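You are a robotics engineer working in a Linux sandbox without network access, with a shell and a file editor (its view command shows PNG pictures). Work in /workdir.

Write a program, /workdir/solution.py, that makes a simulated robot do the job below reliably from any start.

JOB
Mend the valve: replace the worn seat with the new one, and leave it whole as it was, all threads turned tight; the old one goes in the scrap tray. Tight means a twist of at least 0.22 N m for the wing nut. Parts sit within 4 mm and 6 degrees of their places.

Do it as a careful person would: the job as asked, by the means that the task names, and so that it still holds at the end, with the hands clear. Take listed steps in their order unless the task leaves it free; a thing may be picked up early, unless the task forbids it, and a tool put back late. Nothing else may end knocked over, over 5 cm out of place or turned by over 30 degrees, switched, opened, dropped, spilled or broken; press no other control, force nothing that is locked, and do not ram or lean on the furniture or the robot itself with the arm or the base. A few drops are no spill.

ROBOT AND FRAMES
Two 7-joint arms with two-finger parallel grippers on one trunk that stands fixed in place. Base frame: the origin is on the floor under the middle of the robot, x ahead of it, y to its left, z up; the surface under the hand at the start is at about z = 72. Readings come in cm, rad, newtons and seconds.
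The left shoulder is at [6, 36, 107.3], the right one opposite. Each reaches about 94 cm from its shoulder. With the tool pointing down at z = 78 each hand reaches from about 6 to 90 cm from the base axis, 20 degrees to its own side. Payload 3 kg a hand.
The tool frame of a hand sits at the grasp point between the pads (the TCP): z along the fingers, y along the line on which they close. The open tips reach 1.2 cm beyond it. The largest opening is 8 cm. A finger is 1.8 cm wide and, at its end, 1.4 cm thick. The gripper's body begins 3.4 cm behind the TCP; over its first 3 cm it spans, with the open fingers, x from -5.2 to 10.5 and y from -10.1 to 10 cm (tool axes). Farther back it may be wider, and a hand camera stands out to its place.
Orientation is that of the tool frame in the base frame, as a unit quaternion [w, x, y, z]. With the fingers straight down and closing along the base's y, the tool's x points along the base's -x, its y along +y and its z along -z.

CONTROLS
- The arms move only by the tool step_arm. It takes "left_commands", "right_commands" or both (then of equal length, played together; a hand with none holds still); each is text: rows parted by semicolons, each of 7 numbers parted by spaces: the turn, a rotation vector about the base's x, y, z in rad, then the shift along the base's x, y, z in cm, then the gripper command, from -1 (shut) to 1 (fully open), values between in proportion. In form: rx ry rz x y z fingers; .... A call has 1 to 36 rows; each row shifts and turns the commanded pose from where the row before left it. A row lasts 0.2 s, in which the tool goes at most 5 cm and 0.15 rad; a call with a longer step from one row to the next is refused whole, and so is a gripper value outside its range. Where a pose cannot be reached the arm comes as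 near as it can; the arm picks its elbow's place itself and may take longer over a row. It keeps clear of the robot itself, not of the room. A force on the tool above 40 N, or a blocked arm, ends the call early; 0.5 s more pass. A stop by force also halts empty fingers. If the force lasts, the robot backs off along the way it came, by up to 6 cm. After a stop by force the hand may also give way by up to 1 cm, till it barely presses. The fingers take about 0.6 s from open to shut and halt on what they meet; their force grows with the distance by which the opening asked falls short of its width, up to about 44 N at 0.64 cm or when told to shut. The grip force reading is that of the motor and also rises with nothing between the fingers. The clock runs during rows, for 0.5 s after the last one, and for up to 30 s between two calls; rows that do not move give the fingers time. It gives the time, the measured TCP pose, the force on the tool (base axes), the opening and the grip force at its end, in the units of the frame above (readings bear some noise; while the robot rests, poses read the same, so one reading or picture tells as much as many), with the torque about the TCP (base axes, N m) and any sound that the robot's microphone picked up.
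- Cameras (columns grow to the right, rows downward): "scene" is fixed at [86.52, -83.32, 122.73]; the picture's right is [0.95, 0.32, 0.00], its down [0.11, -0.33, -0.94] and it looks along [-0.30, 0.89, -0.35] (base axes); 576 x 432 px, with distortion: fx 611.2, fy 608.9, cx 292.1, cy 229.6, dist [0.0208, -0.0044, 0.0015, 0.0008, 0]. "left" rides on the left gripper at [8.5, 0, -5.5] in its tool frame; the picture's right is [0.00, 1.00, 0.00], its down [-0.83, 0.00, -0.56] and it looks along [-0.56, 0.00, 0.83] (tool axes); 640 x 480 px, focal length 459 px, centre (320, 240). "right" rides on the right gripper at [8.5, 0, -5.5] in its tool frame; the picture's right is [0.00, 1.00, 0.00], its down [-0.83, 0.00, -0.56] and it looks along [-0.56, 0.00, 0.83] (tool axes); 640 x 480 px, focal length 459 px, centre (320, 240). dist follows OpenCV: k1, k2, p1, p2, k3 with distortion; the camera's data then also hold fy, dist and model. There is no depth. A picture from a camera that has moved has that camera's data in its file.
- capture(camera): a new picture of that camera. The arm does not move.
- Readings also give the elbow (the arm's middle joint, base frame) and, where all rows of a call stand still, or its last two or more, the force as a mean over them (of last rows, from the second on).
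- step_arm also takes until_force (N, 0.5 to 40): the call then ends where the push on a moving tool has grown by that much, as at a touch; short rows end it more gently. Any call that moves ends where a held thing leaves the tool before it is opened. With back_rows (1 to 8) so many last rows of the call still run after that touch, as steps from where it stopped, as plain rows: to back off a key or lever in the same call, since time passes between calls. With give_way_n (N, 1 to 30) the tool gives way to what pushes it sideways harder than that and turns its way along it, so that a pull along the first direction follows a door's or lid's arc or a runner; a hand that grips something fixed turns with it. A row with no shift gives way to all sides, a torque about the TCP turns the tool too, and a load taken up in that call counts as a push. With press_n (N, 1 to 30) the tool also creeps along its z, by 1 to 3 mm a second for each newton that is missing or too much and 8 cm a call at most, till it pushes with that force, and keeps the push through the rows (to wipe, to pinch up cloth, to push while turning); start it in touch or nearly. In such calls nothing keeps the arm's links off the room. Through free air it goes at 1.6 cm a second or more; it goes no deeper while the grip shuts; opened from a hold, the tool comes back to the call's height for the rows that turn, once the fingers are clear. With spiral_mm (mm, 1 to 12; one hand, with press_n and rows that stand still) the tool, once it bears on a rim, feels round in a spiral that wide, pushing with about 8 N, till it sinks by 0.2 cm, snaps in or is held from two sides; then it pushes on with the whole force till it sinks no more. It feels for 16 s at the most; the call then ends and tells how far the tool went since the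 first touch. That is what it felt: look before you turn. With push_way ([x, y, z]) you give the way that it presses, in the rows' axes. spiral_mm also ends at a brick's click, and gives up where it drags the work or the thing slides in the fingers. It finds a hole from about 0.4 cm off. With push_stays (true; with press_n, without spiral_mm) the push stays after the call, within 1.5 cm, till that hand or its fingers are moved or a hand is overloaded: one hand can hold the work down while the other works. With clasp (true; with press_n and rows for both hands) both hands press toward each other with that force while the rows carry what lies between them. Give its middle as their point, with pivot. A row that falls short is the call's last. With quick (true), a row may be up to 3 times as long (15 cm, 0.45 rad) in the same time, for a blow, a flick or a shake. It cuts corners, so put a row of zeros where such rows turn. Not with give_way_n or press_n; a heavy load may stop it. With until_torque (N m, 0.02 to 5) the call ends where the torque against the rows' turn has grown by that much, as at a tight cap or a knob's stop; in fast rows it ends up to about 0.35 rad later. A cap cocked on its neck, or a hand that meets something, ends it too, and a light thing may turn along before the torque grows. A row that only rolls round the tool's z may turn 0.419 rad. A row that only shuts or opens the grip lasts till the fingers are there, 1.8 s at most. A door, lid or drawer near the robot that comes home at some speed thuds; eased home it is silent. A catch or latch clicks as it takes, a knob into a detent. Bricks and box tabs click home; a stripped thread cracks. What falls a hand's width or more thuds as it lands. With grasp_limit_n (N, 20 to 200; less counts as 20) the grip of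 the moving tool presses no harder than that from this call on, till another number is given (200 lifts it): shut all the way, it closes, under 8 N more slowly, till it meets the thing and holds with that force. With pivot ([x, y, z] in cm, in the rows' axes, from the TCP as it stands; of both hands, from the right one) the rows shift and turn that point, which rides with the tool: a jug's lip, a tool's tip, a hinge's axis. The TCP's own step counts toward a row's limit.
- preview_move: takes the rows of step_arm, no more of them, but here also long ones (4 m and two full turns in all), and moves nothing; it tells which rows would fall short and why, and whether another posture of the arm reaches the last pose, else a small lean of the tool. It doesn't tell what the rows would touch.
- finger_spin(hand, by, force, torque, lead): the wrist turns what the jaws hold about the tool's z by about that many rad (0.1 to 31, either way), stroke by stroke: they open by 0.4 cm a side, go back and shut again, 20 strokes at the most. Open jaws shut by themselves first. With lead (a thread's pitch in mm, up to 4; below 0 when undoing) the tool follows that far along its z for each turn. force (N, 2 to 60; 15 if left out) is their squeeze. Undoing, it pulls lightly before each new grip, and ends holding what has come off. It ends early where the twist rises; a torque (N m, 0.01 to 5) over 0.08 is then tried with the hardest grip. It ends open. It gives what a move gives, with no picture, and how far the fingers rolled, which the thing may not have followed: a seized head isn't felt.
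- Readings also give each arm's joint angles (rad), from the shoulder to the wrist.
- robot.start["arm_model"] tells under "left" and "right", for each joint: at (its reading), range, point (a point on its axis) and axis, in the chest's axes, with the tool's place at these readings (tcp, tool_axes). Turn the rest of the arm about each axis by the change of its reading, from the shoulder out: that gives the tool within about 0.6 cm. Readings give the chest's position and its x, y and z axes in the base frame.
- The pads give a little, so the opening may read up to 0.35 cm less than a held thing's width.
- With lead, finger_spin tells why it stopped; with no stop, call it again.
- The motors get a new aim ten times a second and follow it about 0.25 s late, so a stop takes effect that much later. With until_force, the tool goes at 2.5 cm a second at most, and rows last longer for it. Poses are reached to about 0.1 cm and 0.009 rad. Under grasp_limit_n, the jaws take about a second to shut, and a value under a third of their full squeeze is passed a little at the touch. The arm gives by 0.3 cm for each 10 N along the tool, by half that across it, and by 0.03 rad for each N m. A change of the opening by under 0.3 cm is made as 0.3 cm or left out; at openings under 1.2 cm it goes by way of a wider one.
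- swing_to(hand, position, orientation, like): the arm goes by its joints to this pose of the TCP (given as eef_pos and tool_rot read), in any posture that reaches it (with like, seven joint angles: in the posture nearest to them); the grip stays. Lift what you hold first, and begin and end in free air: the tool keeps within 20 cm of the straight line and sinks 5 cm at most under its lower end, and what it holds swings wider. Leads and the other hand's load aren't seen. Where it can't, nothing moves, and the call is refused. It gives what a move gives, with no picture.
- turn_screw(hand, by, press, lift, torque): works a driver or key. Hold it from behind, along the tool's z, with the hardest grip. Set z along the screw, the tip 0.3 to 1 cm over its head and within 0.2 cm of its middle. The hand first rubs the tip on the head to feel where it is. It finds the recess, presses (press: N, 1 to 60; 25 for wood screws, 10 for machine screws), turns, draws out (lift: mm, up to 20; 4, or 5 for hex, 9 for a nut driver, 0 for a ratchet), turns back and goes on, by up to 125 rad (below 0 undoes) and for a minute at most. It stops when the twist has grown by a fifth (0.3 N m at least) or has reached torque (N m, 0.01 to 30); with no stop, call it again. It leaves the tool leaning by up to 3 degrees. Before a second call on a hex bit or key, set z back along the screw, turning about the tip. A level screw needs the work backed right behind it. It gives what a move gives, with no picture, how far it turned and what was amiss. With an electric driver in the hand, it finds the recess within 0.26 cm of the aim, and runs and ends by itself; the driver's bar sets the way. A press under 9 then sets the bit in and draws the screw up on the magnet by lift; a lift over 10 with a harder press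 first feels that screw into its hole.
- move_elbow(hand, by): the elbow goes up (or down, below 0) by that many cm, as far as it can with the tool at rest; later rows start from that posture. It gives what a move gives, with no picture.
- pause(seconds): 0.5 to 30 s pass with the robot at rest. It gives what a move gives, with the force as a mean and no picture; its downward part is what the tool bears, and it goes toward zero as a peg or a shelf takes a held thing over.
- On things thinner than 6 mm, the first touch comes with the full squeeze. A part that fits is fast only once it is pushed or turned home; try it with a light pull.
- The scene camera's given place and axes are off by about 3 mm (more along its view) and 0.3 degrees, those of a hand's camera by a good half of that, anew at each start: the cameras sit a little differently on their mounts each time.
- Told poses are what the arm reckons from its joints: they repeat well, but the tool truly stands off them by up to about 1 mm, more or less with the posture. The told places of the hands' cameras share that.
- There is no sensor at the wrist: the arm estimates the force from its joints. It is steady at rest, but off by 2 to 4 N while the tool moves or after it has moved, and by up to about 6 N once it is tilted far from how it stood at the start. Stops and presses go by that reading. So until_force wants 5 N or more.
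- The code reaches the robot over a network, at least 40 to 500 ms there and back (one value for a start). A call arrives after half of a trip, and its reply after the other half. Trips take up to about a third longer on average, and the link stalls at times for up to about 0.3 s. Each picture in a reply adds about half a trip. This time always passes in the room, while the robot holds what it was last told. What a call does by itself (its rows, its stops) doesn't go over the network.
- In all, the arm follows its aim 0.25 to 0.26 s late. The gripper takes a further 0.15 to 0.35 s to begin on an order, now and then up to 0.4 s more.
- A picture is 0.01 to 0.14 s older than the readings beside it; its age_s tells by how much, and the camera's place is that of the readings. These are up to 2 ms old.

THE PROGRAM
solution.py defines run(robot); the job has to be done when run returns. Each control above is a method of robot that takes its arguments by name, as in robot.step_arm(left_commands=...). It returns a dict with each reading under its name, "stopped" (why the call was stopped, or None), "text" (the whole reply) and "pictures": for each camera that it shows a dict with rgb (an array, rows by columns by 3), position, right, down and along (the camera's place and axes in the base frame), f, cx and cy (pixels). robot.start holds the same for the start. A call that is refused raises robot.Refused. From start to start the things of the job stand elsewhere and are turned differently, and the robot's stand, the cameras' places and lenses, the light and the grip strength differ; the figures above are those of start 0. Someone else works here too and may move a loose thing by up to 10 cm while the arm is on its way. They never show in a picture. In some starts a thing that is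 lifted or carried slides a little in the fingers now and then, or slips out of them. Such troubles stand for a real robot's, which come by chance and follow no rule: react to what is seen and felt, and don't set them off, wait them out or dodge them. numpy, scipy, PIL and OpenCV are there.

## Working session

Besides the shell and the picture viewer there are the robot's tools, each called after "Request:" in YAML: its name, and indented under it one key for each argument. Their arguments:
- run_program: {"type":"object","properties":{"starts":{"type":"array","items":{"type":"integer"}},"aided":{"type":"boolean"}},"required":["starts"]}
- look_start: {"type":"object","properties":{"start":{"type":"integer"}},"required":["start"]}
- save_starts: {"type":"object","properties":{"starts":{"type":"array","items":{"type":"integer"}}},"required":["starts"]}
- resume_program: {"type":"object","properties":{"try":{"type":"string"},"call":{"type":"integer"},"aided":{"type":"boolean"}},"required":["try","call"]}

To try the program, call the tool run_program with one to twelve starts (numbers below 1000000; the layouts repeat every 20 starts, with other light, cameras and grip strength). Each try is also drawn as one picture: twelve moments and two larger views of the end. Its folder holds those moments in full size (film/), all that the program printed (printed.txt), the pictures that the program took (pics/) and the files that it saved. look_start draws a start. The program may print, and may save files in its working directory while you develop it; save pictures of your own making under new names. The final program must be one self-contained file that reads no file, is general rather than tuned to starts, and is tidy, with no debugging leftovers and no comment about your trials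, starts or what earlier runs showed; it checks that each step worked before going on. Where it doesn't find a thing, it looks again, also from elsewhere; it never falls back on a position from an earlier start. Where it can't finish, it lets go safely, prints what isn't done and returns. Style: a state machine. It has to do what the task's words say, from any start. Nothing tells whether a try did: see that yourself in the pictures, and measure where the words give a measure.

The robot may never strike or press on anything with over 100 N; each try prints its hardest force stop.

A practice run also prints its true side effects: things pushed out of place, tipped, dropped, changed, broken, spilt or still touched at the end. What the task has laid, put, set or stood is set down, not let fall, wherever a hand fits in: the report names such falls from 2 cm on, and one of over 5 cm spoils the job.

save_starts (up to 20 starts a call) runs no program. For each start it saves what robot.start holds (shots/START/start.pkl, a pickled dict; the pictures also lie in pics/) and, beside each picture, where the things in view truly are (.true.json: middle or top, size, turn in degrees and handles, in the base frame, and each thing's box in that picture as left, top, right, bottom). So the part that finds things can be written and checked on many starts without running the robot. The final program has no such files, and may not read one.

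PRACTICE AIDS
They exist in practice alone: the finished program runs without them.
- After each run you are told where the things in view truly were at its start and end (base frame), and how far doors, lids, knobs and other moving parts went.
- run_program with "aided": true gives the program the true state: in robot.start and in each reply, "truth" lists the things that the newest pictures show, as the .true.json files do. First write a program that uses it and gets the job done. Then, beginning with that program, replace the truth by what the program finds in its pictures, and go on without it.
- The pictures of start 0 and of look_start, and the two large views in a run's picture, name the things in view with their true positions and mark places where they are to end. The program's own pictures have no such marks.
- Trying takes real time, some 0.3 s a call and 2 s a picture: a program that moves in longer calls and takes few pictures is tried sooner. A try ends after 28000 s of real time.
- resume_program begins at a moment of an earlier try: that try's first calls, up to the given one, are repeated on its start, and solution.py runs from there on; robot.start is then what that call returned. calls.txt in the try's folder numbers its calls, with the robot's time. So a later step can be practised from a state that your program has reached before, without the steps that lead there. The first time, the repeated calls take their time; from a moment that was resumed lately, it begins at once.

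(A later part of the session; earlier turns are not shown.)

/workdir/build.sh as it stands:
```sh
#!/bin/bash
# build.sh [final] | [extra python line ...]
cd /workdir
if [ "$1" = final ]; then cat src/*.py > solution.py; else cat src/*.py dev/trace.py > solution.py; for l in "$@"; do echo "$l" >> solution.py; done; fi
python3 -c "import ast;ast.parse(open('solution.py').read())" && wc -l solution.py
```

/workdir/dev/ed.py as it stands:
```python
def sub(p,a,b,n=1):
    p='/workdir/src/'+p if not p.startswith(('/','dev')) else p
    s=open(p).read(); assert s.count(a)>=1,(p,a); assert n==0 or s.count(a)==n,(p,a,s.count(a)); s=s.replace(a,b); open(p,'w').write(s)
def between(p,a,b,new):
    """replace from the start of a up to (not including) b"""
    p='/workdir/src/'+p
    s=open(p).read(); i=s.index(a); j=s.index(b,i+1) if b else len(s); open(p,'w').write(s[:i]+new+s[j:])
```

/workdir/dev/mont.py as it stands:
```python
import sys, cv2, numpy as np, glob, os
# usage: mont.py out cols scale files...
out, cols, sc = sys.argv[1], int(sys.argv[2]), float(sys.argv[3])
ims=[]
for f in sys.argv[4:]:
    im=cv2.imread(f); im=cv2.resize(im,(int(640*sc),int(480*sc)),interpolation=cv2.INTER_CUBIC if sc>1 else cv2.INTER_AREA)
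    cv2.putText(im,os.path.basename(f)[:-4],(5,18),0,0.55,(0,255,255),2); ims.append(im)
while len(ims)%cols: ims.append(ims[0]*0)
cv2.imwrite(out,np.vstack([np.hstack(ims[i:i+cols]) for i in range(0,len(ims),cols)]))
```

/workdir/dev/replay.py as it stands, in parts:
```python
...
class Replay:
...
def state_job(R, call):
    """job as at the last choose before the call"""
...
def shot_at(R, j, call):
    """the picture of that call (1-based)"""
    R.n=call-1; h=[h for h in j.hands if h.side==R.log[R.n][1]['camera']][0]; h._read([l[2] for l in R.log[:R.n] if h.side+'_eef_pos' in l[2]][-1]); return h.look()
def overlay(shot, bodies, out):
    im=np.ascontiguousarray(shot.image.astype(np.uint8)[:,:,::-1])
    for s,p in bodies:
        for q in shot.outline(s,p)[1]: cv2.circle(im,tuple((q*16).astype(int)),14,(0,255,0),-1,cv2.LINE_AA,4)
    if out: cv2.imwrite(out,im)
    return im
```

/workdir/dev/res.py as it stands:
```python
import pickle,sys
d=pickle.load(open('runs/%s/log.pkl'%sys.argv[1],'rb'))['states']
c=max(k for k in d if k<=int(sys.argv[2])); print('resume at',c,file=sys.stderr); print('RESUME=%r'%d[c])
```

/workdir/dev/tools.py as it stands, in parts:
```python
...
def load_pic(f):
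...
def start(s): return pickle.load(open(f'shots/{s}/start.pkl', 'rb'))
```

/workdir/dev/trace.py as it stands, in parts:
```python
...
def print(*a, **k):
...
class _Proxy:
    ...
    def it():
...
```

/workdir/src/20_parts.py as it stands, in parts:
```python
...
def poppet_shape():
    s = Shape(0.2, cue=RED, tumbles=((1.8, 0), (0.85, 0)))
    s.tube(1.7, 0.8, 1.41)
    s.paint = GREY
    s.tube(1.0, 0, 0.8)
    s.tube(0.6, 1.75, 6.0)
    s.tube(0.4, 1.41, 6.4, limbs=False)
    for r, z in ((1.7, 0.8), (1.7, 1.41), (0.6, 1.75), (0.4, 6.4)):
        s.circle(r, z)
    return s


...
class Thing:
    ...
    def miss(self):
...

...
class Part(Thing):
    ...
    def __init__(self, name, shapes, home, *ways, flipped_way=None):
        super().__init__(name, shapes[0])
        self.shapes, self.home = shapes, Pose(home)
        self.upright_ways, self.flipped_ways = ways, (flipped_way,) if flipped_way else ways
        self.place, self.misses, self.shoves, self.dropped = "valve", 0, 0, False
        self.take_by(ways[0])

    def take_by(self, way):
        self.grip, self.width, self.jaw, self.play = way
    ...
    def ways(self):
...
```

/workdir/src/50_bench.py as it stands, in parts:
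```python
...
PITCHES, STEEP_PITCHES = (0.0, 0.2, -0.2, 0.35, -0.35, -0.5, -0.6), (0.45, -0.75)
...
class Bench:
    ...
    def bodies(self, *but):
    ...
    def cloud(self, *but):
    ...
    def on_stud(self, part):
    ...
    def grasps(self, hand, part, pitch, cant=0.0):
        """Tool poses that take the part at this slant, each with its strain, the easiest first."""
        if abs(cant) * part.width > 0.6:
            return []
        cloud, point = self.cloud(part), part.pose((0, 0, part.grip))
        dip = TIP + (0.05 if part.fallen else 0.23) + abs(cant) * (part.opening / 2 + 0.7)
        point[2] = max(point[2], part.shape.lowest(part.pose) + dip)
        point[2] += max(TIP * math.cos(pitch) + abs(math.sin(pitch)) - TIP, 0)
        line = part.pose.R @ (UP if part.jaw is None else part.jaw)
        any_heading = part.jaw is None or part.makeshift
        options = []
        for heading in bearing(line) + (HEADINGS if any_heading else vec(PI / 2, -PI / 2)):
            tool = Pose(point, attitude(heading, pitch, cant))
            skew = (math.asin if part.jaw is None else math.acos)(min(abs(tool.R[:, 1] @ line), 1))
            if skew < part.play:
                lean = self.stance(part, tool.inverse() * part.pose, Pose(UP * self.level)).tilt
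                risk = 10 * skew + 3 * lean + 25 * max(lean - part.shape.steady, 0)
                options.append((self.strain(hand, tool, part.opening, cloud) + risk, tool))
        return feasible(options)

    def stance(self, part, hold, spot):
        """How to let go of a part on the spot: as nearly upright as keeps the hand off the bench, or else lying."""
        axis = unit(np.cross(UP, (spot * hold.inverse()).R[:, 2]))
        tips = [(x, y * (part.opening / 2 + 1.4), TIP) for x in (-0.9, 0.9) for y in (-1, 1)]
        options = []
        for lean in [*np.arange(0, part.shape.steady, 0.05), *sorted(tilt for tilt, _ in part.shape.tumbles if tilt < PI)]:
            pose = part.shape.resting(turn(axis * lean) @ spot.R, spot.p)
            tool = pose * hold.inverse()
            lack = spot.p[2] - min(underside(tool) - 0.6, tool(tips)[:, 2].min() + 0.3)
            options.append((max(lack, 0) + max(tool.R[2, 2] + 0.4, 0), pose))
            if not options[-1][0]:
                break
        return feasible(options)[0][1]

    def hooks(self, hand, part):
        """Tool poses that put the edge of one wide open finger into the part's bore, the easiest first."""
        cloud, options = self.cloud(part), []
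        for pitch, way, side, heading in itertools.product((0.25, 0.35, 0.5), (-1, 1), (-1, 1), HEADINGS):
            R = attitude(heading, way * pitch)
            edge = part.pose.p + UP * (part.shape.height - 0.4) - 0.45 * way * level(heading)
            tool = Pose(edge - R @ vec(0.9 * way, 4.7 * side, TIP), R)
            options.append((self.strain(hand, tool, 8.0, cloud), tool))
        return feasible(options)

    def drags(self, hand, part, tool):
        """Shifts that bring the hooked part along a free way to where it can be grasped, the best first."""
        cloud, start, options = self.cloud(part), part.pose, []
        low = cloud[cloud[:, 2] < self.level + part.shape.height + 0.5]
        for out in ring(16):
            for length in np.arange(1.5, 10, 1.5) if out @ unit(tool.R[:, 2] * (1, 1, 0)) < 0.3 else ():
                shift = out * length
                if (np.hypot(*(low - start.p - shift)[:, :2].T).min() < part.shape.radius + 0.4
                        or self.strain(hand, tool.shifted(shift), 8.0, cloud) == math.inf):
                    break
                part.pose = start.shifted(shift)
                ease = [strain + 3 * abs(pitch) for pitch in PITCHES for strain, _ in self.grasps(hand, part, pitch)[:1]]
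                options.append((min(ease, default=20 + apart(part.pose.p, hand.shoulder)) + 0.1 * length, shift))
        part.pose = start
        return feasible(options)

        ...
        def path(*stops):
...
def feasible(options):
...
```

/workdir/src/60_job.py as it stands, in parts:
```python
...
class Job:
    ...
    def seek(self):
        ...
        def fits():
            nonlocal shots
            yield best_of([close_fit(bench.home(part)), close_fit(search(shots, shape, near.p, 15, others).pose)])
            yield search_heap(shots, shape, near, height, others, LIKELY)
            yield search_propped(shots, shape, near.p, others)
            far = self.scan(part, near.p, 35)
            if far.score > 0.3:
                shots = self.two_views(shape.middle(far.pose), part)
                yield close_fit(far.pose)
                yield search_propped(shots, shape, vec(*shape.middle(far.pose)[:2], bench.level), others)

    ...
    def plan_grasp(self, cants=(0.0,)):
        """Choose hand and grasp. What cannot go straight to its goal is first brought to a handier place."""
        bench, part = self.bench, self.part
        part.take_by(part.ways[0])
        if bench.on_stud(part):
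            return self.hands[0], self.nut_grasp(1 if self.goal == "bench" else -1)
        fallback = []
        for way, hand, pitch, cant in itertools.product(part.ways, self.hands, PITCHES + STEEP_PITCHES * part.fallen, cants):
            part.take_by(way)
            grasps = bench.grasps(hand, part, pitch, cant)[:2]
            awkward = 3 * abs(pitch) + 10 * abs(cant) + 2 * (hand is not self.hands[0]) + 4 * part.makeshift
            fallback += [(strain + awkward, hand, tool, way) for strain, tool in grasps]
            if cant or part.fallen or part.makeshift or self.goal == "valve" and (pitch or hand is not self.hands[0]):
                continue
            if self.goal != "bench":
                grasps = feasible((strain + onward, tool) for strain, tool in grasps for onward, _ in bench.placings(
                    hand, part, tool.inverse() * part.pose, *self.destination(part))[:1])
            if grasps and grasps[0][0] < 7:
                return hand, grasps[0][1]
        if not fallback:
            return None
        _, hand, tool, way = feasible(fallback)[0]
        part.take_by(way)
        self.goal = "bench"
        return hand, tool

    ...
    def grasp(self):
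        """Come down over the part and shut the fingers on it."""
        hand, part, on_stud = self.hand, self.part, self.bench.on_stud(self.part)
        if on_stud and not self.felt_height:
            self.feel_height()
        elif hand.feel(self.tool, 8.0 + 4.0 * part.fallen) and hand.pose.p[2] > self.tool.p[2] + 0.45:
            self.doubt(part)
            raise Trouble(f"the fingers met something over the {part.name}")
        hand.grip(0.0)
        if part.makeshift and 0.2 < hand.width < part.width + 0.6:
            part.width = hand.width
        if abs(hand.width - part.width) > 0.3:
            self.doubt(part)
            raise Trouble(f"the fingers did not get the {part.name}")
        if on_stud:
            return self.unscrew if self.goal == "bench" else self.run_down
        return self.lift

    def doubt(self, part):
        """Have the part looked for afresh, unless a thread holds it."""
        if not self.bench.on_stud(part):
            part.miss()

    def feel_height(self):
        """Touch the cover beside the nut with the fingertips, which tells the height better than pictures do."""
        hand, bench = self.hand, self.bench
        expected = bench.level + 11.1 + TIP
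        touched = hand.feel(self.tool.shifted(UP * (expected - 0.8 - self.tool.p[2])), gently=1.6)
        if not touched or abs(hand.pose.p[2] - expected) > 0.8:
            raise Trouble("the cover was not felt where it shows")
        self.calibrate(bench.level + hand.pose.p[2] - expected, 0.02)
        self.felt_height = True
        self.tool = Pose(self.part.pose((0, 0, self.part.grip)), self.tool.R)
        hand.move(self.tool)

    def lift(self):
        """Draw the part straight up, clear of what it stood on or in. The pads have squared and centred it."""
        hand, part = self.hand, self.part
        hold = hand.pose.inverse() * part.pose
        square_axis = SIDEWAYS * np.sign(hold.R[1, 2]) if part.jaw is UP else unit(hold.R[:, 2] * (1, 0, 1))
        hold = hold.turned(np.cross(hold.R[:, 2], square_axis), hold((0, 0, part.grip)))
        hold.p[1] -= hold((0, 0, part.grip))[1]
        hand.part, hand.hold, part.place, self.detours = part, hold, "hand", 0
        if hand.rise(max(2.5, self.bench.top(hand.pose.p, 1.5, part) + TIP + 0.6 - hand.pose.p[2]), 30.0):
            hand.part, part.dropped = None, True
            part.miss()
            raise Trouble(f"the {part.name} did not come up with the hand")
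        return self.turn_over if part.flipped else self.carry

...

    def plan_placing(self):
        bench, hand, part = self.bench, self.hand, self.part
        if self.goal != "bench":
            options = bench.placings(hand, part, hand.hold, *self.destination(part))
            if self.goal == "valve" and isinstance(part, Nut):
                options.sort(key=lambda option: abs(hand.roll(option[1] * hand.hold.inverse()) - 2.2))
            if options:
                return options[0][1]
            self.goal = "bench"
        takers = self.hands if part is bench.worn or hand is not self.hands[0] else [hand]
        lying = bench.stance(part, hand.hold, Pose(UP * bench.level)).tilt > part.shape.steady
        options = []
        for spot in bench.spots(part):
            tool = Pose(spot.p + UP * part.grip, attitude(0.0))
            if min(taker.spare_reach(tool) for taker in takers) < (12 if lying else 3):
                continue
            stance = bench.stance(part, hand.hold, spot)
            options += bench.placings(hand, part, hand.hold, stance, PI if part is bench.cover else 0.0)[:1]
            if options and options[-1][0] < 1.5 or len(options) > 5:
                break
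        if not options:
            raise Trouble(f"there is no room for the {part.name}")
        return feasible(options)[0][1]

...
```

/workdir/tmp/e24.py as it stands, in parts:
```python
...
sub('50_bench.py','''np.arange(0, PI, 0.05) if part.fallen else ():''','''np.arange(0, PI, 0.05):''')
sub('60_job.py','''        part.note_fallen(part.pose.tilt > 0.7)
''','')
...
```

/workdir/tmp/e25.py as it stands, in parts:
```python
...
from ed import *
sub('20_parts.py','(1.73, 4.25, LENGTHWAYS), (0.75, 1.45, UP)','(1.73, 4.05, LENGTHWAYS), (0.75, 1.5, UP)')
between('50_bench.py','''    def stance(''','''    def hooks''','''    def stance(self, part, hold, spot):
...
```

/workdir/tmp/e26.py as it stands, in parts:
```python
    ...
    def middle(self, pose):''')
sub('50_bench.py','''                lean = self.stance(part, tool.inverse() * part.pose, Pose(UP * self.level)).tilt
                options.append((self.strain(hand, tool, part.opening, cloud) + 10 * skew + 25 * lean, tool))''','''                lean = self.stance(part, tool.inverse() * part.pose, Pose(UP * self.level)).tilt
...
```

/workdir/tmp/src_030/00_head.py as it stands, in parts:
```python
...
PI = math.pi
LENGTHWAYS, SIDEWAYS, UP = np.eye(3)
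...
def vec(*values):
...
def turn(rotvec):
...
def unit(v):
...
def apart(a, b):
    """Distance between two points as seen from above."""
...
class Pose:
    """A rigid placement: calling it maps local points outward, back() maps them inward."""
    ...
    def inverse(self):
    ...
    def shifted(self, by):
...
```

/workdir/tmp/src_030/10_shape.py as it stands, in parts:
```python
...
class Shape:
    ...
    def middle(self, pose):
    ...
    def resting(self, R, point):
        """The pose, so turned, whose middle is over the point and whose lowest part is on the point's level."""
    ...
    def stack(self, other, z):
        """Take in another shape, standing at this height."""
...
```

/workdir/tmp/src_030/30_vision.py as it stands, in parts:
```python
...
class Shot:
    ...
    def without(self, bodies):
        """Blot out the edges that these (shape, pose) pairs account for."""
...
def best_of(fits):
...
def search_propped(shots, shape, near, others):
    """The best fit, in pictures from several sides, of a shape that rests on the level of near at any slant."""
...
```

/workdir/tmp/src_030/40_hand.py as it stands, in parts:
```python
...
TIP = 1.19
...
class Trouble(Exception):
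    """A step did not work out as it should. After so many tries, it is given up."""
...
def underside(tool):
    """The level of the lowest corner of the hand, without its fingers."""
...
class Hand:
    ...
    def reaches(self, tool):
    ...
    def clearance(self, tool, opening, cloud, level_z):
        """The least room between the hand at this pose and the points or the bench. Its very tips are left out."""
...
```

```bash
cd /workdir && sed -n '135,222p' runs/035_start35/trace.txt | cut -c1-250 | grep -v "search c"; echo; sed -n '261,282p' runs/035_start37/trace.txt | cut -c1-250; ls runs/035_start35/ov* | sed -n '12,60p' | xargs -n1 basename | tr '\n' ' '
```

```text
Found: first wing nut askew [59.07,4.44,72.95] yaw-162 tilt89.7 uvz[-14.2,2.9,0.9] cpu49 [58.7,5.6,73.0] [([58.8,5.6,72.9],-161.0,90),([57.1,-18.3,73.2],8.0,0)]
== c110 t278 choose first wing nut bench
== c110 t278 locate first wing nut bench
      c111 t312 r n13  p[58.81,5.36,80.55] err[0.02,0.07,-0.01] roll-0.46 w5.30 F[2,-3,1] M-0.09
    sight c112 first wing nut 0.63 [59.14,4.48,72.95] yaw-162 tilt89.4 d[0.06,0.04,0.0] [([58.8,5.6,72.9],-161.0,90),([57.1,-18.3,73.2],8.0,0)]
      c113 t313 r n1  p[58.81,5.35,80.57] err[-0.04,0.02,0.01] roll-0.46 w5.30 F[2,-3,2] M-0.07
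== c113 t313 grasp first wing nut bench
      c114 t317 r n15 f12 p[58.83,5.37,73.5] err[-0.02,0.04,-0.06] roll-0.47 w5.30 F[0,-3,0] M-0.20
      c115 t323 r n2  p[58.86,5.36,73.53] err[0.01,0.03,-0.03] roll-0.47 w1.64 F[1,-4,0] M-0.21
== c115 t323 lift first wing nut bench
      c116 t325 r n6 f30 p[58.85,5.32,76.01] err[-0.0,-0.01,-0.05] roll-0.46 w1.64 F[0,-3,1] M-0.13
== c116 t325 carry first wing nut bench
      c117 t330 r n20  p[72.67,-30.07,81.03] err[-0.03,0.11,-0.06] roll-0.41 w1.64 F[2,-2,1] M-0.01
    hold c118 first wing nut 0.51 [0.09,-0.8,0.52] d[0.21,0.1,-0.04] rot[0.6,-0.5,-1.6] [([72.4,-29.8,80.3],-155.0,92),([57.1,-18.3,73.2],8.0,0)]
    clutter 0
      c119 t333 r n1  p[72.9,-30.21,81.04] err[-0.06,-0.04,-0.02] roll-0.43 w1.64 F[-1,-2,0] M-0.10
== c119 t333 set_down first wing nut bench
      c120 t338 r n28 f6 p[72.99,-30.17,73.85] err[0.03,0.0,0.0] roll-0.43 w1.64 F[1,-3,3] M-0.14 STOP
== c120 t338 release first wing nut bench
      c121 t340 r n2  p[72.99,-30.18,73.85] err[0.03,-0.01,0.0] roll-0.43 w5.34 F[2,-3,3] M-0.14
      c122 t342 r n5 f15 p[72.92,-30.19,75.81] err[-0.04,-0.02,-0.04] roll-0.43 w5.34 F[1,-2,1] M-0.19
      c123 t343 r n2  p[72.89,-30.2,80.85] err[-0.07,-0.03,0.0] roll-0.43 w5.34 F[1,-4,-1] M-0.01
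== c123 t343 choose first wing nut bench
== c123 t343 seek first wing nut bench
      c124 t344 r n3  p[70.87,-32.2,87.83] err[0.02,-0.13,-0.08] roll-0.40 w8.00 F[0,-3,0] M0.01
      c126 t348 r n12  p[72.13,-28.5,87.91] err[0.02,0.03,0.0] roll-2.03 w8.00 F[0,-2,2] M0.05
    seek score 0.55
== c127 t348 size_up first wing nut bench
Found: first wing nut askew [73.91,-30.62,72.95] yaw-153 tilt90.5 uvz[21.1,-11.3,0.9] cpu10 [73.3,-29.5,72.9] [([73.4,-29.6,72.9],-153.0,90),([57.1,-18.3,73.2],8.0,0)]
== c127 t348 choose first wing nut bench
== c127 t348 locate first wing nut bench
      c128 t360 r n3  p[73.1,-29.09,80.56] err[-0.02,-0.01,0.08] roll-2.07 w5.40 F[2,-3,2] M-0.06
    sight c129 first wing nut 0.53 [73.89,-30.56,72.95] yaw-152 tilt90.5 d[-0.02,0.06,-0.0] [([73.4,-29.6,72.9],-153.0,90),([57.1,-18.3,73.2],8.0,0)]
      c130 t361 r n1  p[73.08,-29.06,80.39] err[-0.03,-0.04,-0.08] roll-2.07 w5.40 F[2,-3,1] M-0.11
== c130 t361 grasp first wing nut bench
      c131 t365 r n15 f12 p[73.1,-28.94,73.54] err[-0.01,0.08,0.07] roll-2.09 w5.40 F[1,-3,2] M-0.08
      c132 t367 r n2  p[73.1,-28.99,73.52] err[-0.01,0.03,0.05] roll-2.09 w0.00 F[1,-1,-1] M-0.04
Trouble: the fingers did not get the first wing nut.
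== c132 t367 back_off first wing nut bench
      c133 t368 r n2  p[73.1,-28.99,73.51] err[-0.01,0.03,0.04] roll-2.09 w5.44 F[1,-1,-1] M-0.05
      c134 t370 r n5 f15 p[73.07,-29.04,75.53] err[-0.04,-0.02,0.06] roll-2.08 w5.44 F[1,-4,-1] M-0.05
      c135 t371 r n2  p[73.05,-28.98,80.51] err[-0.06,0.04,0.04] roll-2.07 w5.44 F[1,-3,-2] M-0.15
== c135 t371 choose first wing nut bench
== c135 t371 seek first wing nut bench
      c136 t373 r n3  p[72.66,-28.18,87.94] err[-0.02,0.02,0.03] roll-2.00 w8.00 F[1,-2,1] M-0.09
      c138 t377 r n12  p[71.44,-31.79,87.89] err[-0.09,-0.01,-0.02] roll-0.38 w8.00 F[1,-4,1] M0.01
      c140 t406 r n2  p[72.91,-31.1,90.92] err[-0.04,-0.05,-0.05] roll-0.40 w8.00 F[2,-4,2] M-0.17
      c142 t419 r n20  p[74.93,-30.4,90.95] err[-0.02,0.08,-0.02] roll2.36 w8.00 F[2,-3,-1] M0.03
      c144 t430 r n10  p[87.61,-30.02,92.25] err[-0.05,0.03,-0.03] roll1.07 w8.00 F[0,-2,-2] M0.07
      c146 t445 r n22  p[81.14,-18.87,92.25] err[-0.07,0.03,-0.03] roll-1.94 w8.00 F[0,-2,0] M-0.08
      c148 t455 r n8  p[67.44,-18.46,92.26] err[-0.01,-0.07,-0.02] roll-0.98 w8.00 F[0,-1,1] M-0.02
      c150 t465 r n5  p[60.42,-30.57,92.38] err[-0.03,-0.05,0.1] roll-0.80 w8.00 F[1,-1,1] M-0.08
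      c152 t476 r n5  p[67.49,-42.63,92.28] err[0.04,0.01,-0.0] roll-0.60 w8.00 F[2,-3,2] M-0.06
      c154 t487 r n6  p[81.24,-42.25,92.23] err[-0.05,0.04,-0.05] roll0.05 w8.00 F[-1,-2,1] M-0.03
      c156 t496 r n3  p[74.79,-41.97,87.13] err[-0.08,0.08,-0.03] roll0.08 w8.00 F[0,-2,0] M-0.10
      c158 t500 r n12  p[78.65,-42.15,87.17] err[0.02,-0.07,0.01] roll1.65 w8.00 F[1,0,2] M0.03
    seek score 0.57
== c159 t500 size_up first wing nut bench
Found: first wing nut askew [76.43,-39.2,72.97] yaw-167 tilt90.7 uvz[29.0,-15.6,0.9] cpu111 [76.7,-40.4,72.9] [([76.8,-40.5,72.9],-167.0,90),([57.1,-18.3,73.2],8.0,0)]
== c159 t500 choose first wing nut bench
== c159 t500 locate first wing nut bench
      c160 t520 r n6  p[76.84,-40.88,80.43] err[0.0,-0.0,-0.03] roll1.15 w5.40 F[2,-3,2] M0.03
    sight c161 first wing nut 0.51 [76.46,-39.3,72.96] yaw-167 tilt91.0 d[0.03,-0.1,-0.01] [([76.8,-40.5,72.9],-167.0,90),([57.1,-18.3,73.2],8.0,0)]
      c162 t521 r n1  p[76.94,-40.98,80.47] err[0.07,0.0,0.01] roll1.16 w5.40 F[0,-2,2] M-0.02
== c162 t521 grasp first wing nut bench
      c163 t524 r n15 f12 p[77.02,-40.95,76.13] err[0.14,0.03,-0.0] roll1.18 w5.40 F[-4,-1,5] M-0.08 STOP
Trouble: the fingers met something over the first wing nut.
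== c163 t524 back_off first wing nut bench
      c164 t525 r n2  p[76.98,-41.02,76.2] err[0.1,-0.04,0.07] roll1.17 w5.40 F[-1,-1,2] M-0.06
      c165 t527 r n5 f15 p[76.92,-41.05,78.05] err[0.04,-0.07,-0.08] roll1.17 w5.40 F[0,-2,-1] M0.09

Found: poppet askew [61.7,3.36,73.97] yaw169 tilt103.1 uvz[-11.6,4.0,2.0] cpu6 [62.3,6.4,73.2] [([62.3,6.5,73.2],-3.0,103)]
== c189 t393 choose poppet bench
== c189 t393 locate poppet bench
      c190 t405 r n19  p[62.64,7.78,80.43] err[0.05,0.03,0.02] roll-0.39 w2.52 F[-3,0,1] M-0.09
    sight c191 poppet 0.83 [61.7,3.4,73.98] yaw169 tilt103.2 d[0.01,0.04,0.01] [([62.3,6.5,73.2],-3.0,103)]
      c192 t406 r n1  p[62.61,7.81,80.43] err[0.02,0.02,0.01] roll-0.39 w2.52 F[-3,0,0] M-0.16
== c192 t406 grasp poppet bench
      c193 t410 r n15 f12 p[62.58,7.86,73.38] err[-0.01,0.07,-0.04] roll-0.38 w2.52 F[-1,1,0] M0.10
      c194 t411 r n2  p[62.57,7.87,73.37] err[-0.02,0.08,-0.05] roll-0.38 w1.09 F[-1,1,0] M0.07
== c194 t411 lift poppet bench
      c195 t413 r n6 f30 p[62.65,7.82,75.93] err[0.06,0.03,0.01] roll-0.38 w1.09 F[-1,0,0] M-0.27
== c195 t413 carry poppet bench
      c196 t417 r n16  p[56.68,-24.38,80.35] err[-0.03,0.04,-0.02] roll0.23 w1.09 F[-1,0,0] M-0.13
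    hold c197 poppet 0.84 [4.04,-0.06,-2.09] d[-0.26,-0.03,-0.52] rot[0.8,29.7,-0.3] [([56.1,-25.9,80.2],-12.0,102)]
    clutter 0
Trouble: the poppet sits so in the fingers that the hand lacks room there.
== c197 t417 back_off poppet bench
      c198 t420 r n7 f20 p[56.73,-24.39,83.29] err[0.04,0.01,-0.07] roll0.22 w1.09 F[-2,1,0] M-0.49
== c198 t420 carry poppet bench
Trouble: there is no room for the poppet.
== c198 t420 back_off poppet bench
      c199 t425 r n7 f20 p[56.71,-24.35,86.33] err[0.02,0.05,-0.03] roll0.21 w1.09 F[-1,-1,0] M-0.29
ov012_c110.jpg ov013_c110.jpg ov014_c112.jpg ov015_c118.jpg ov016_c127.jpg ov017_c127.jpg ov018_c127.jpg ov019_c129.jpg ov020_c139.jpg ov021_c141.jpg ov022_c141.jpg ov023_c143.jpg ov024_c143.jpg ov025_c145.jpg ov026_c145.jpg ov027_c147.jpg ov028_c147.jpg ov029_c149.jpg ov030_c149.jpg ov031_c151.jpg ov032_c151.jpg ov033_c153.jpg ov034_c153.jpg ov035_c155.jpg ov036_c155.jpg ov037_c159.jpg ov038_c159.jpg ov039_c161.jpg ov040_c170.jpg ov041_c170.jpg ov042_c170.jpg ov043_c172.jpg ov044_c181.jpg ov045_c181.jpg ov046_c181.jpg ov047_c183.jpg ov048_c192.jpg ov049_c192.jpg ov050_c192.jpg ov051_c194.jpg ov052_c203.jpg ov053_c203.jpg ov054_c203.jpg ov055_c205.jpg ov056_c214.jpg ov057_c214.jpg ov058_c214.jpg ov059_c216.jpg ov060_c225.jpg 
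```

```bash
cd /workdir/runs/035_start35 && python3 ../../dev/mont.py ../../tmp/m.jpg 3 0.75 ov014_c112.jpg ov019_c129.jpg ov037_c159.jpg ov039_c161.jpg ../035_start37/ov*_c191.jpg ../035_start37/ov*_c197.jpg; ls ../035_start46/ov* | sed -n '14,22p'; sed -n '147,188p' ../035_start46/trace.txt | cut -c1-200 | grep -v "^      c"
```

```text
../035_start46/ov014_c128.jpg
../035_start46/ov015_c128.jpg
../035_start46/ov016_c130.jpg
../035_start46/ov017_c130.jpg
../035_start46/ov018_c132.jpg
../035_start46/ov019_c132.jpg
../035_start46/ov020_c134.jpg
../035_start46/ov021_c134.jpg
../035_start46/ov022_c136.jpg
Made slip: cover to bench at row 4 of 13,foot [6.2,-1.3,14.4]
Trouble: the cover slipped out of the fingers.
== c120 t284 draw_back cover bench
== c122 t288 choose cover bench
== c122 t288 seek cover bench
    search c126 2 shots 0.29 [77.17,-6.1,72.04] yaw46 tilt0.0
    search c128 1 shots 0.21 [74.83,-8.04,72.04] yaw45 tilt0.0
    search c128 1 shots 0.26 [73.21,-4.38,77.24] yaw-30 tilt177.5
    search c130 1 shots 0.18 [74.93,-7.19,72.04] yaw17 tilt0.0
    search c130 1 shots 0.24 [78.34,-6.49,77.24] yaw-164 tilt176.2
    search c132 1 shots 0.40 [89.57,1.12,72.04] yaw25 tilt0.0
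    search c132 1 shots 0.44 [87.38,-1.2,77.24] yaw25 tilt166.8
    search c134 1 shots 0.19 [79.14,9.48,72.04] yaw128 tilt0.0
    search c134 1 shots 0.35 [72.16,-4.39,77.24] yaw138 tilt177.1
    search c136 1 shots 0.18 [90.83,3.62,72.04] yaw129 tilt0.0
    search c136 1 shots 0.47 [82.91,8.66,77.24] yaw128 tilt164.4
    search c138 1 shots 0.24 [64.79,-0.87,72.04] yaw127 tilt0.0
    search c138 1 shots 0.33 [67.93,-6.78,77.24] yaw-43 tilt179.2
    search c140 1 shots 0.37 [63.5,-38.99,72.04] yaw134 tilt0.0
    search c140 1 shots 0.44 [64.21,-38.26,77.24] yaw135 tilt167.3
    search c142 1 shots 0.46 [97.83,-28.74,72.04] yaw46 tilt0.0
    search c142 1 shots 0.48 [95.63,-29.52,77.24] yaw-133 tilt171.9
    seek score 0.58
== c146 t416 size_up cover bench
Found: cover askew [95.58,-29.8,77.24] yaw45 tilt91.4 uvz[35.7,-0.6,5.2] cpu433 [97.4,-31.6,77.2] [([75.2,-11.3,83.2],13.0,75)]
== c146 t416 choose cover bench
```

View /workdir/tmp/m.jpg

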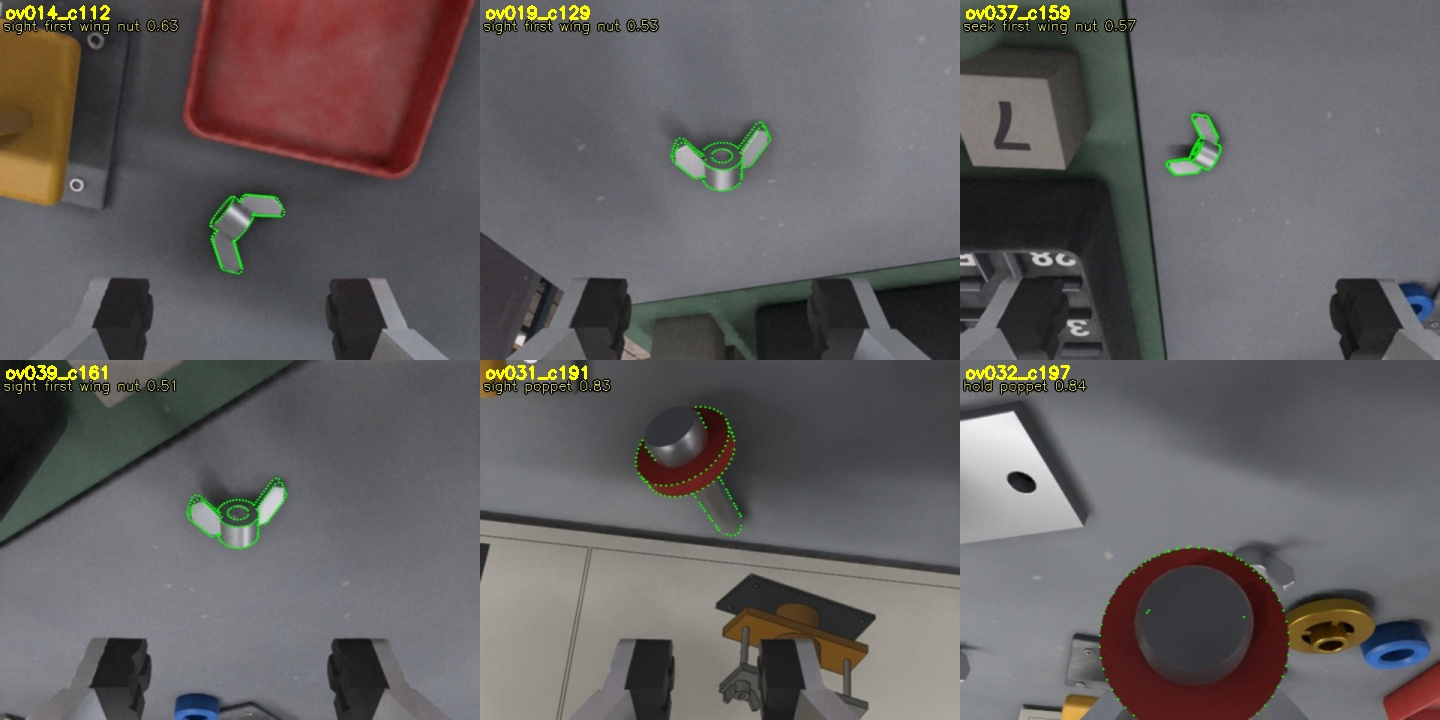

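```bash
cd /workdir && cat dev/replay.py
```

```text
"""offline replay of a try's replies"""
import sys, glob, pickle, os; sys.path.insert(0,'dev')
from tools import *
exec(''.join(open(f).read() for f in sorted(glob.glob('src/*.py'))))
class Replay:
    class Refused(Exception): pass
    def __init__(s, run):
        s.d='runs/%s/'%run; L=pickle.load(open(s.d+'log.pkl','rb')); s.log=L['log']; s.states=L['states']; s.n=0
        s.start=dict(L['start']); s.start['pictures']={c:load_pic(s.d+'pics/000_%s.png'%c) for c in ('scene','left','right') if os.path.exists(s.d+'pics/000_%s.png'%c)}
        files=[f for f in sorted(glob.glob(s.d+'pics/*.png')) if '/000_' not in f]
        caps=[i for i,l in enumerate(s.log) if l[0]=='capture']
        s.pic=dict(zip(caps,files))
    def __getattr__(s,name):
        def call(**kw):
            n,k,r=s.log[s.n]; assert n==name,(s.n,n,name); r=dict(r)
            if n=='capture': r['pictures']={k['camera']:load_pic(s.pic[s.n])}
            s.n+=1; return r
        return call
def state_job(R, call):
    """job as at the last choose before the call"""
    j=Job(R); d=R.states[max(k for k in R.states if k<=call)]; b=j.bench
    P=lambda p: Pose(p[0],np.array(p[1])) if p else None
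    for t in [b.valve,b.tray,b.leaflet]+b.parts:
        for k,v in d['things'][t.name].items(): setattr(t,k,P(v) if k in ('pose','last_seen') else v)
    by={h.side:h for h in j.hands}; j.hands=[by[x[0]] for x in d['hands']]
    for h,x in zip(j.hands,d['hands']): h.calibration,h.aim,h.opening=P(x[1]),P(x[2]),x[3]
    j.hand=by[d['hand']]; b.bare=np.unpackbits(np.array(d['bare'],np.uint8))[:CELLS*CELLS].reshape(CELLS,CELLS).astype(bool)
    return j
def shot_at(R, j, call):
    """the picture of that call (1-based)"""
    R.n=call-1; h=[h for h in j.hands if h.side==R.log[R.n][1]['camera']][0]; h._read([l[2] for l in R.log[:R.n] if h.side+'_eef_pos' in l[2]][-1]); return h.look()
def overlay(shot, bodies, out):
    im=np.ascontiguousarray(shot.image.astype(np.uint8)[:,:,::-1])
    for s,p in bodies:
        for q in shot.outline(s,p)[1]: cv2.circle(im,tuple((q*16).astype(int)),14,(0,255,0),-1,cv2.LINE_AA,4)
    if out: cv2.imwrite(out,im)
    return im
```

```bash
cd /workdir && export OMP_NUM_THREADS=1 && cat > tmp/d37.py <<'EOF'
exec(open('dev/replay.py').read())
R=Replay('035_start37'); j=state_job(R,189); b=j.bench
j.part=p=b.stack[0]; j.goal='bench'; R.n=189
st=j.locate
try:
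    for i in range(6):
        print(st.__name__, R.n); st=st()
except Trouble as t: print(t)
h=j.hand
print('hold',h.hold.p,h.hold.R[:,2],'way',p.grip,p.width,p.opening)
spots=b.spots(p); print(len(spots))
s=b.stance(p,h.hold,spots[0]); print('stance tilt',s.tilt, 'tool', (s*h.hold.inverse()).p, (s*h.hold.inverse()).R[:,2])
tool=s*h.hold.inverse()
print('underside',underside(tool)-b.level,'clear',h.clearance(tool,p.opening,b.cloud(p),b.level),h.reaches(tool))
axis = unit(np.cross(UP, (spots[0] * h.hold.inverse()).R[:, 2]))
for lean in (0,0.2,0.85,1.8):
    pose=p.shape.resting(turn(axis*lean)@spots[0].R,spots[0].p); tool=pose*h.hold.inverse()
    tips = [(x, y * (p.opening / 2 + 1.4), TIP) for x in (-0.9, 0.9) for y in (-1, 1)]
    print(lean, tool.R[2,2], underside(tool)-b.level, tool(tips)[:,2].min()-b.level)
EOF
python3 tmp/d37.py
```

```text
locate 189
grasp 192
lift 194
carry 195
the poppet sits so in the fingers that the hand lacks room there
hold [ 4.04309493 -0.06141904 -2.0908962 ] [-0.56843811  0.00131781  0.82272497] way 4.6 1.15 2.55
416
stance tilt 1.7999999999999998 tool [ 91.40892455 -14.94659913  75.14369196] [ 0.17712725  0.64829624 -0.74049843]
underside -0.7098741681291898 clear -0.7098741681291898 False
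0 0.8227249745610672 -22.68924117650127 4.482485943284971
0.2 0.6933937288600994 -19.158738785844577 4.732985296548293
0.85 0.1159270592179365 -6.685527986165852 4.244909009025719
1.8 -0.7404984273581113 -0.7098741681291898 1.6540106852905438
```

```bash
cd /workdir && cat > tmp/d46.py <<'EOF'
exec(open('dev/replay.py').read())
R=Replay('035_start46'); j=state_job(R,122); b=j.bench
shots=[shot_at(R,j,c) for c in (124,126,128,130)]
ims=[overlay(s,b.bodies(),None) for s in shots]
cv2.imwrite('tmp/m.jpg',np.vstack([np.hstack(ims[:2]),np.hstack(ims[2:])]))
print([t for t in R.log[125][2]['truth'] if 'cover' in t['name']])
EOF
python3 tmp/d46.py
```

```text
[{'name': 'outlet cover', 'centre': [75.2, -11.3, 83.2], 'size': [16.0, 5.6, 5.2], 'yaw': 13.0, 'tilt': 75, 'foot_top_z': [75.5, 90.8]}]
```

View /workdir/tmp/m.jpg

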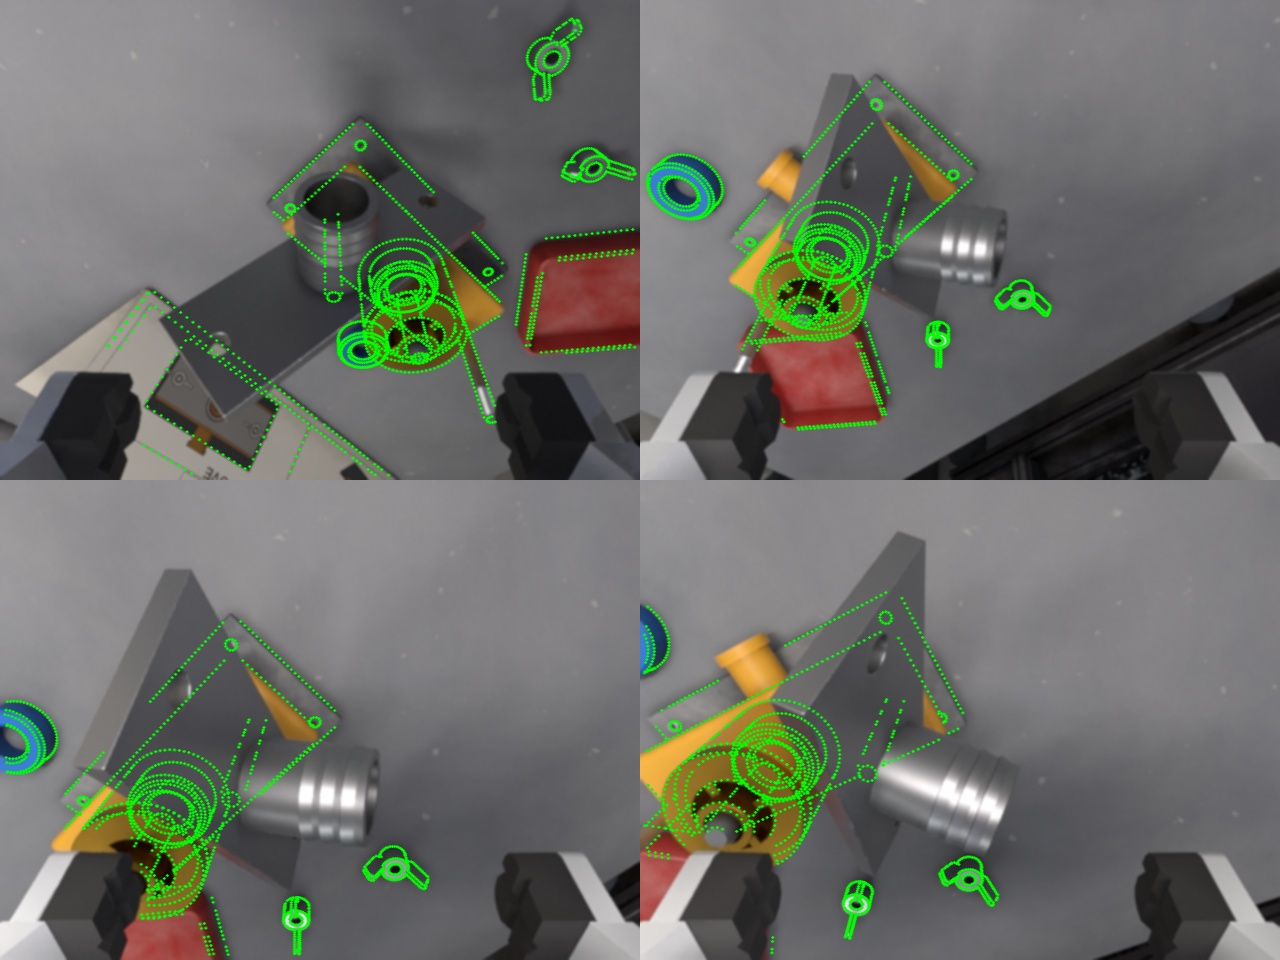

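```bash
cd /workdir && export OMP_NUM_THREADS=1 && cat > tmp/d46.py <<'EOF'
exec(open('dev/replay.py').read())
import time
R=Replay('035_start46'); j=state_job(R,122); b=j.bench
others=b.bodies()
shots=[shot_at(R,j,c).without(others) for c in (124,126)]
p=b.cover; near=vec(*p.last_seen.p[:2],b.level); print(near)
for dz in map(float,sys.argv[1:]):
    t=time.time(); f=search_propped(shots,p.shape,near+UP*dz,others)
    print(dz,round(f.score,2),p.shape.middle(f.pose).round(1),np.degrees([f.pose.yaw,f.pose.tilt]).round(),round(time.time()-t),flush=True)
EOF
(python3 tmp/d46.py 3.5 2.5 > tmp/a.txt &  python3 tmp/d46.py 4.5 1.5 > tmp/b.txt; wait); cat tmp/a.txt tmp/b.txt
```

```text
[ 75.90970772 -12.07121754  72.03983046]
3.5 0.7 [ 75.3 -11.3  83.1] [-166.   75.] 161
2.5 0.7 [ 75.3 -11.3  83.1] [-167.   75.] 154
[ 75.90970772 -12.07121754  72.03983046]
4.5 0.7 [ 75.3 -11.3  83.1] [-166.   75.] 159
1.5 0.51 [75.1 -6.9 81.6] [-167.  105.] 151
```

```bash
cd /workdir && cat > tmp/e1.py <<'EOF'
import sys; sys.path.insert(0,'dev')
from ed import *
sub('20_parts.py', '''    for r, z in ((1.7, 0.8), (1.7, 1.41), (0.6, 1.75), (0.4, 6.4)):''', '''    for r, z in ((1.0, 0), (1.7, 0.8), (1.7, 1.41), (0.6, 1.75), (0.4, 6.4)):''')
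sub('20_parts.py', '''        self.take_by(ways[0])

''', '''        self.failed_grasps = []
        self.take_by(ways[0])

''')
sub('50_bench.py', '''        cloud, point = self.cloud(part), part.pose((0, 0, part.grip))
''', '''        point, own = part.pose((0, 0, part.grip)), part.pose(part.shape.skin)
        cloud = np.vstack([self.cloud(part), own[(np.linalg.norm(own - point, axis=1) > 6) & part.fallen]])
''')
sub('50_bench.py', '''                options.append((self.strain(hand, tool, part.opening, cloud) + risk, tool))
        return feasible(options)
''', '''                risk += sum(4 * (tool.R[:, 1] @ failed.R[:, 1]) ** 6 for failed in part.failed_grasps)
                options.append((self.strain(hand, tool, part.opening, cloud) + risk, tool))
        return feasible(options)

    def ease(self, hand, part, pose, pitches):
        """The least strain with which the hand could take the part, if that were at this pose."""
        kept = dict(vars(part))
        part.pose, strains = pose, [100 + apart(pose.p, hand.shoulder)]
        for way, pitch in itertools.product(part.ways, pitches):
            part.take_by(way)
            strains += [strain + 3 * abs(pitch) for strain, _ in self.grasps(hand, part, pitch)[:1]]
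        vars(part).update(kept)
        return min(strains)
''')
between('50_bench.py', '    def stance(', '    def hooks(', '''    def stance(self, part, hold, spot):
        """How to let go of a part on the spot: as nearly upright as keeps the hand off the bench, or else lying."""
        fingers = (spot * hold.inverse()).R[:, 2]
        tips = [(x, y * (part.opening / 2 + 1.4), TIP) for x in (-0.9, 0.9) for y in (-1, 1)]
        rests = [*np.arange(0, part.shape.steady, 0.05), *sorted(tilt for tilt, _ in part.shape.tumbles if tilt < PI)]
        options = []
        for lean in rests + [math.acos(np.clip(-fingers[2], -1, 1))]:
            pose = part.shape.resting(turn(unit(np.cross(UP, fingers)) * lean) @ spot.R, spot.p)
            tool = pose * hold.inverse()
            lack = spot.p[2] - min(underside(tool) - 0.6, tool(tips)[:, 2].min() + 0.3)
            options.append((max(lack, 0) + max(tool.R[2, 2] + 0.4, 0) + 0.3 * (lean not in rests), pose))
            if not options[-1][0]:
                break
        return feasible(options)[0][1]

''')
sub('50_bench.py', '''                part.pose = start.shifted(shift)
                ease = [strain + 3 * abs(pitch) for pitch in PITCHES for strain, _ in self.grasps(hand, part, pitch)[:1]]
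                options.append((min(ease, default=20 + apart(part.pose.p, hand.shoulder)) + 0.1 * length, shift))
        part.pose = start
''', '''                options.append((self.ease(hand, part, start.shifted(shift), PITCHES) + 0.1 * length, shift))
''')
sub('60_job.py', '''        for spot in bench.spots(part):
''', '''        for spot in bench.spots(part)[::10 if lying else 1]:
''')
sub('60_job.py', '''            options += bench.placings(hand, part, hand.hold, stance, PI if part is bench.cover else 0.0)[:1]
            if options and options[-1][0] < 1.5 or len(options) > 5:
''', '''            placings = bench.placings(hand, part, hand.hold, stance, PI if part is bench.cover else 0.0)
            if lying:
                placings = feasible((strain + bench.ease(hand, part, pose, (-0.6,) + STEEP_PITCHES), pose)
                                    for strain, pose in placings[::3])
            options += placings[:1]
            if options and options[-1][0] < 1.5 or len(options) > (2 if lying else 5):
''')
sub('60_job.py', '''    def plan_placing(self):
''', '''    def plan_placing(self):
        """The pose in which to let go. What cannot be stood up in one go is laid so that the next grasp can do it."""
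''')
sub('60_job.py', '''            awkward = 3 * abs(pitch) + 10 * abs(cant) + 2 * (hand is not self.hands[0]) + 4 * part.makeshift
''', '''            awkward = 3 * abs(pitch) + 10 * abs(cant) + 2 * (hand is not self.hands[0]) + 4 * part.makeshift
            awkward += 0.7 * part.width * part.fallen
''')
sub('60_job.py', '''            yield search_propped(shots, shape, near.p, others)
''', '''            yield search_propped(shots, shape, near.p, others)
            yield best_of(search_propped(shots, shape, near.p + UP * z, others) for z in (2.2, 4.4) if z < height)
''')
sub('60_job.py', '''            self.doubt(part)
            raise Trouble(f"the fingers met something over the {part.name}")
''', '''            self.doubt()
            raise Trouble(f"the fingers met something over the {part.name}")
''')
sub('60_job.py', '''            self.doubt(part)
''', '''            self.doubt()
''')
between('60_job.py', '    def doubt(', '    def feel_height(', '''    def doubt(self):
        """A grasp has failed. Unless a thread holds the part, it is looked for afresh, and so is what stands beside it."""
        if not self.bench.on_stud(self.part):
            self.part.failed_grasps.append(self.tool)
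            for part in self.bench.parts:
                if part is self.part or part.place == "bench" and part.pose and apart(part.pose.p, self.tool.p) < 12:
                    part.miss()

''')
sub('60_job.py', '''        hand.part, hand.hold, part.place, self.detours = part, hold, "hand", 0
''', '''        hand.part, hand.hold, self.detours = part, hold, 0
        part.place, part.failed_grasps = "hand", []
''')
EOF
python3 tmp/e1.py && ./build.sh && export OMP_NUM_THREADS=1 && cat > tmp/d35.py <<'EOF'
exec(open('dev/replay.py').read())
import time
R=Replay('035_start35'); j=state_job(R,110); b=j.bench
j.part=p=b.nuts[0]; j.goal='bench'; R.n=110
st=j.locate
for i in range(3):
    t=time.time(); print(st.__name__, R.n, end=' '); st=st(); print(round(time.time()-t), p.grip,p.width, j.tool.R[:,2].round(2))
t=time.time(); pose=j.plan_placing(); print(round(time.time()-t), pose.p, pose.R[:,2], b.ease(j.hand,p,pose,(-0.6,-0.75,0.45)))
p.pose=pose; j.hand.part=None; p.place='askew'
h,tool=j.plan_grasp(); print(h.side,tool.R[:,2],p.grip,p.width, b.stance(p,tool.inverse()*p.pose,Pose(UP*b.level)).tilt, p.shape.steady)
EOF
python3 tmp/d35.py;  timeout 500 python3 dev/plan.py 1 7 1 13 2>&1 | cut -c1-260 | tail -20
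```

```text
2286 solution.py
locate 110 2 0.9 1.5 [-0.18 -0.29 -0.94]
grasp 113 0 0.9 1.64 [-0.18 -0.29 -0.94]
lift 115 0 0.9 1.64 [-0.18 -0.29 -0.94]
10 [ 72.15915872 -31.98987093  73.54304079] [-7.09152597e-02  9.97482344e-01  1.11022302e-16] 4.049785399626961
right [ 0.03399859 -0.47821851 -0.87758256] 1.73 4.05 0.5499999999999999 0.56343740445452
7 9s new seat>nearer[l p-0.50 c1.6 uv[0, 0]]
1 2s 
13 2s 
```

```bash
cd /workdir && grep -n "^== c.* choose" runs/035_start48/trace.txt | sed -n 5,8p; ./build.sh "$(python3 dev/res.py 035_start35 110)" "STOP_IF=lambda s,st: st.__name__=='locate' and s.part.name=='cover'"
```

```text
159:== c124 t334 choose cover bench
177:== c136 t361 choose stem guide bench
189:== c144 t374 choose stem guide bench
201:== c151 t390 choose stem guide bench
2288 solution.pyresume at 110
```

Request:
resume_program:
  try: "035_start35"
  call: 110
  aided: true

```text
start 35: the program ran to its end; ended at 366 s after 31 calls; force stops 0; side effects: none; picture: runs/036_start35/film.png
truly, at the start (base frame, cm): new seat middle [75.0, -15.4, 72.8], turned -28.0 degrees; valve barrel middle [67.1, -7.7, 79.0], turned -45.0 degrees; stem guide middle [67.1, -7.7, 82.0], turned -45.0 degrees; outlet cover middle [67.1, -7.7, 84.9], turned -45.0 degrees; wing nut middle [62.4, -3.0, 84.3], turned -45.0 degrees; wing nut middle [71.8, -12.4, 84.3], turned -45.0 degrees; scrap top [51.4, -0.3, 72.4], turned -44.0 degrees; scrap tray middle [51.4, -0.3, 73.2], turned -44.0 degrees; leaflet middle [84.7, 13.5, 85.3], turned -43.0 degrees
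truly, at the end (base frame, cm): new seat middle [75.0, -15.4, 72.8], turned -28.0 degrees; valve barrel middle [67.1, -7.7, 79.0], turned -45.0 degrees; stem guide middle [67.1, -7.7, 82.0], turned -45.0 degrees; outlet cover middle [67.1, -7.7, 84.9], turned -45.0 degrees; wing nut middle [68.0, -31.7, 73.2], turned 165.0 degrees; wing nut middle [57.1, -18.3, 73.2], turned 8.0 degrees; scrap top [50.7, -0.6, 72.4], turned -44.0 degrees; scrap tray middle [50.7, -0.6, 73.2], turned -44.0 degrees; curing tray middle [102.5, -44.3, 75.7], turned -45.0 degrees
cpu 25 s, clock 365, calls 31, troubles 0 [c31]
```

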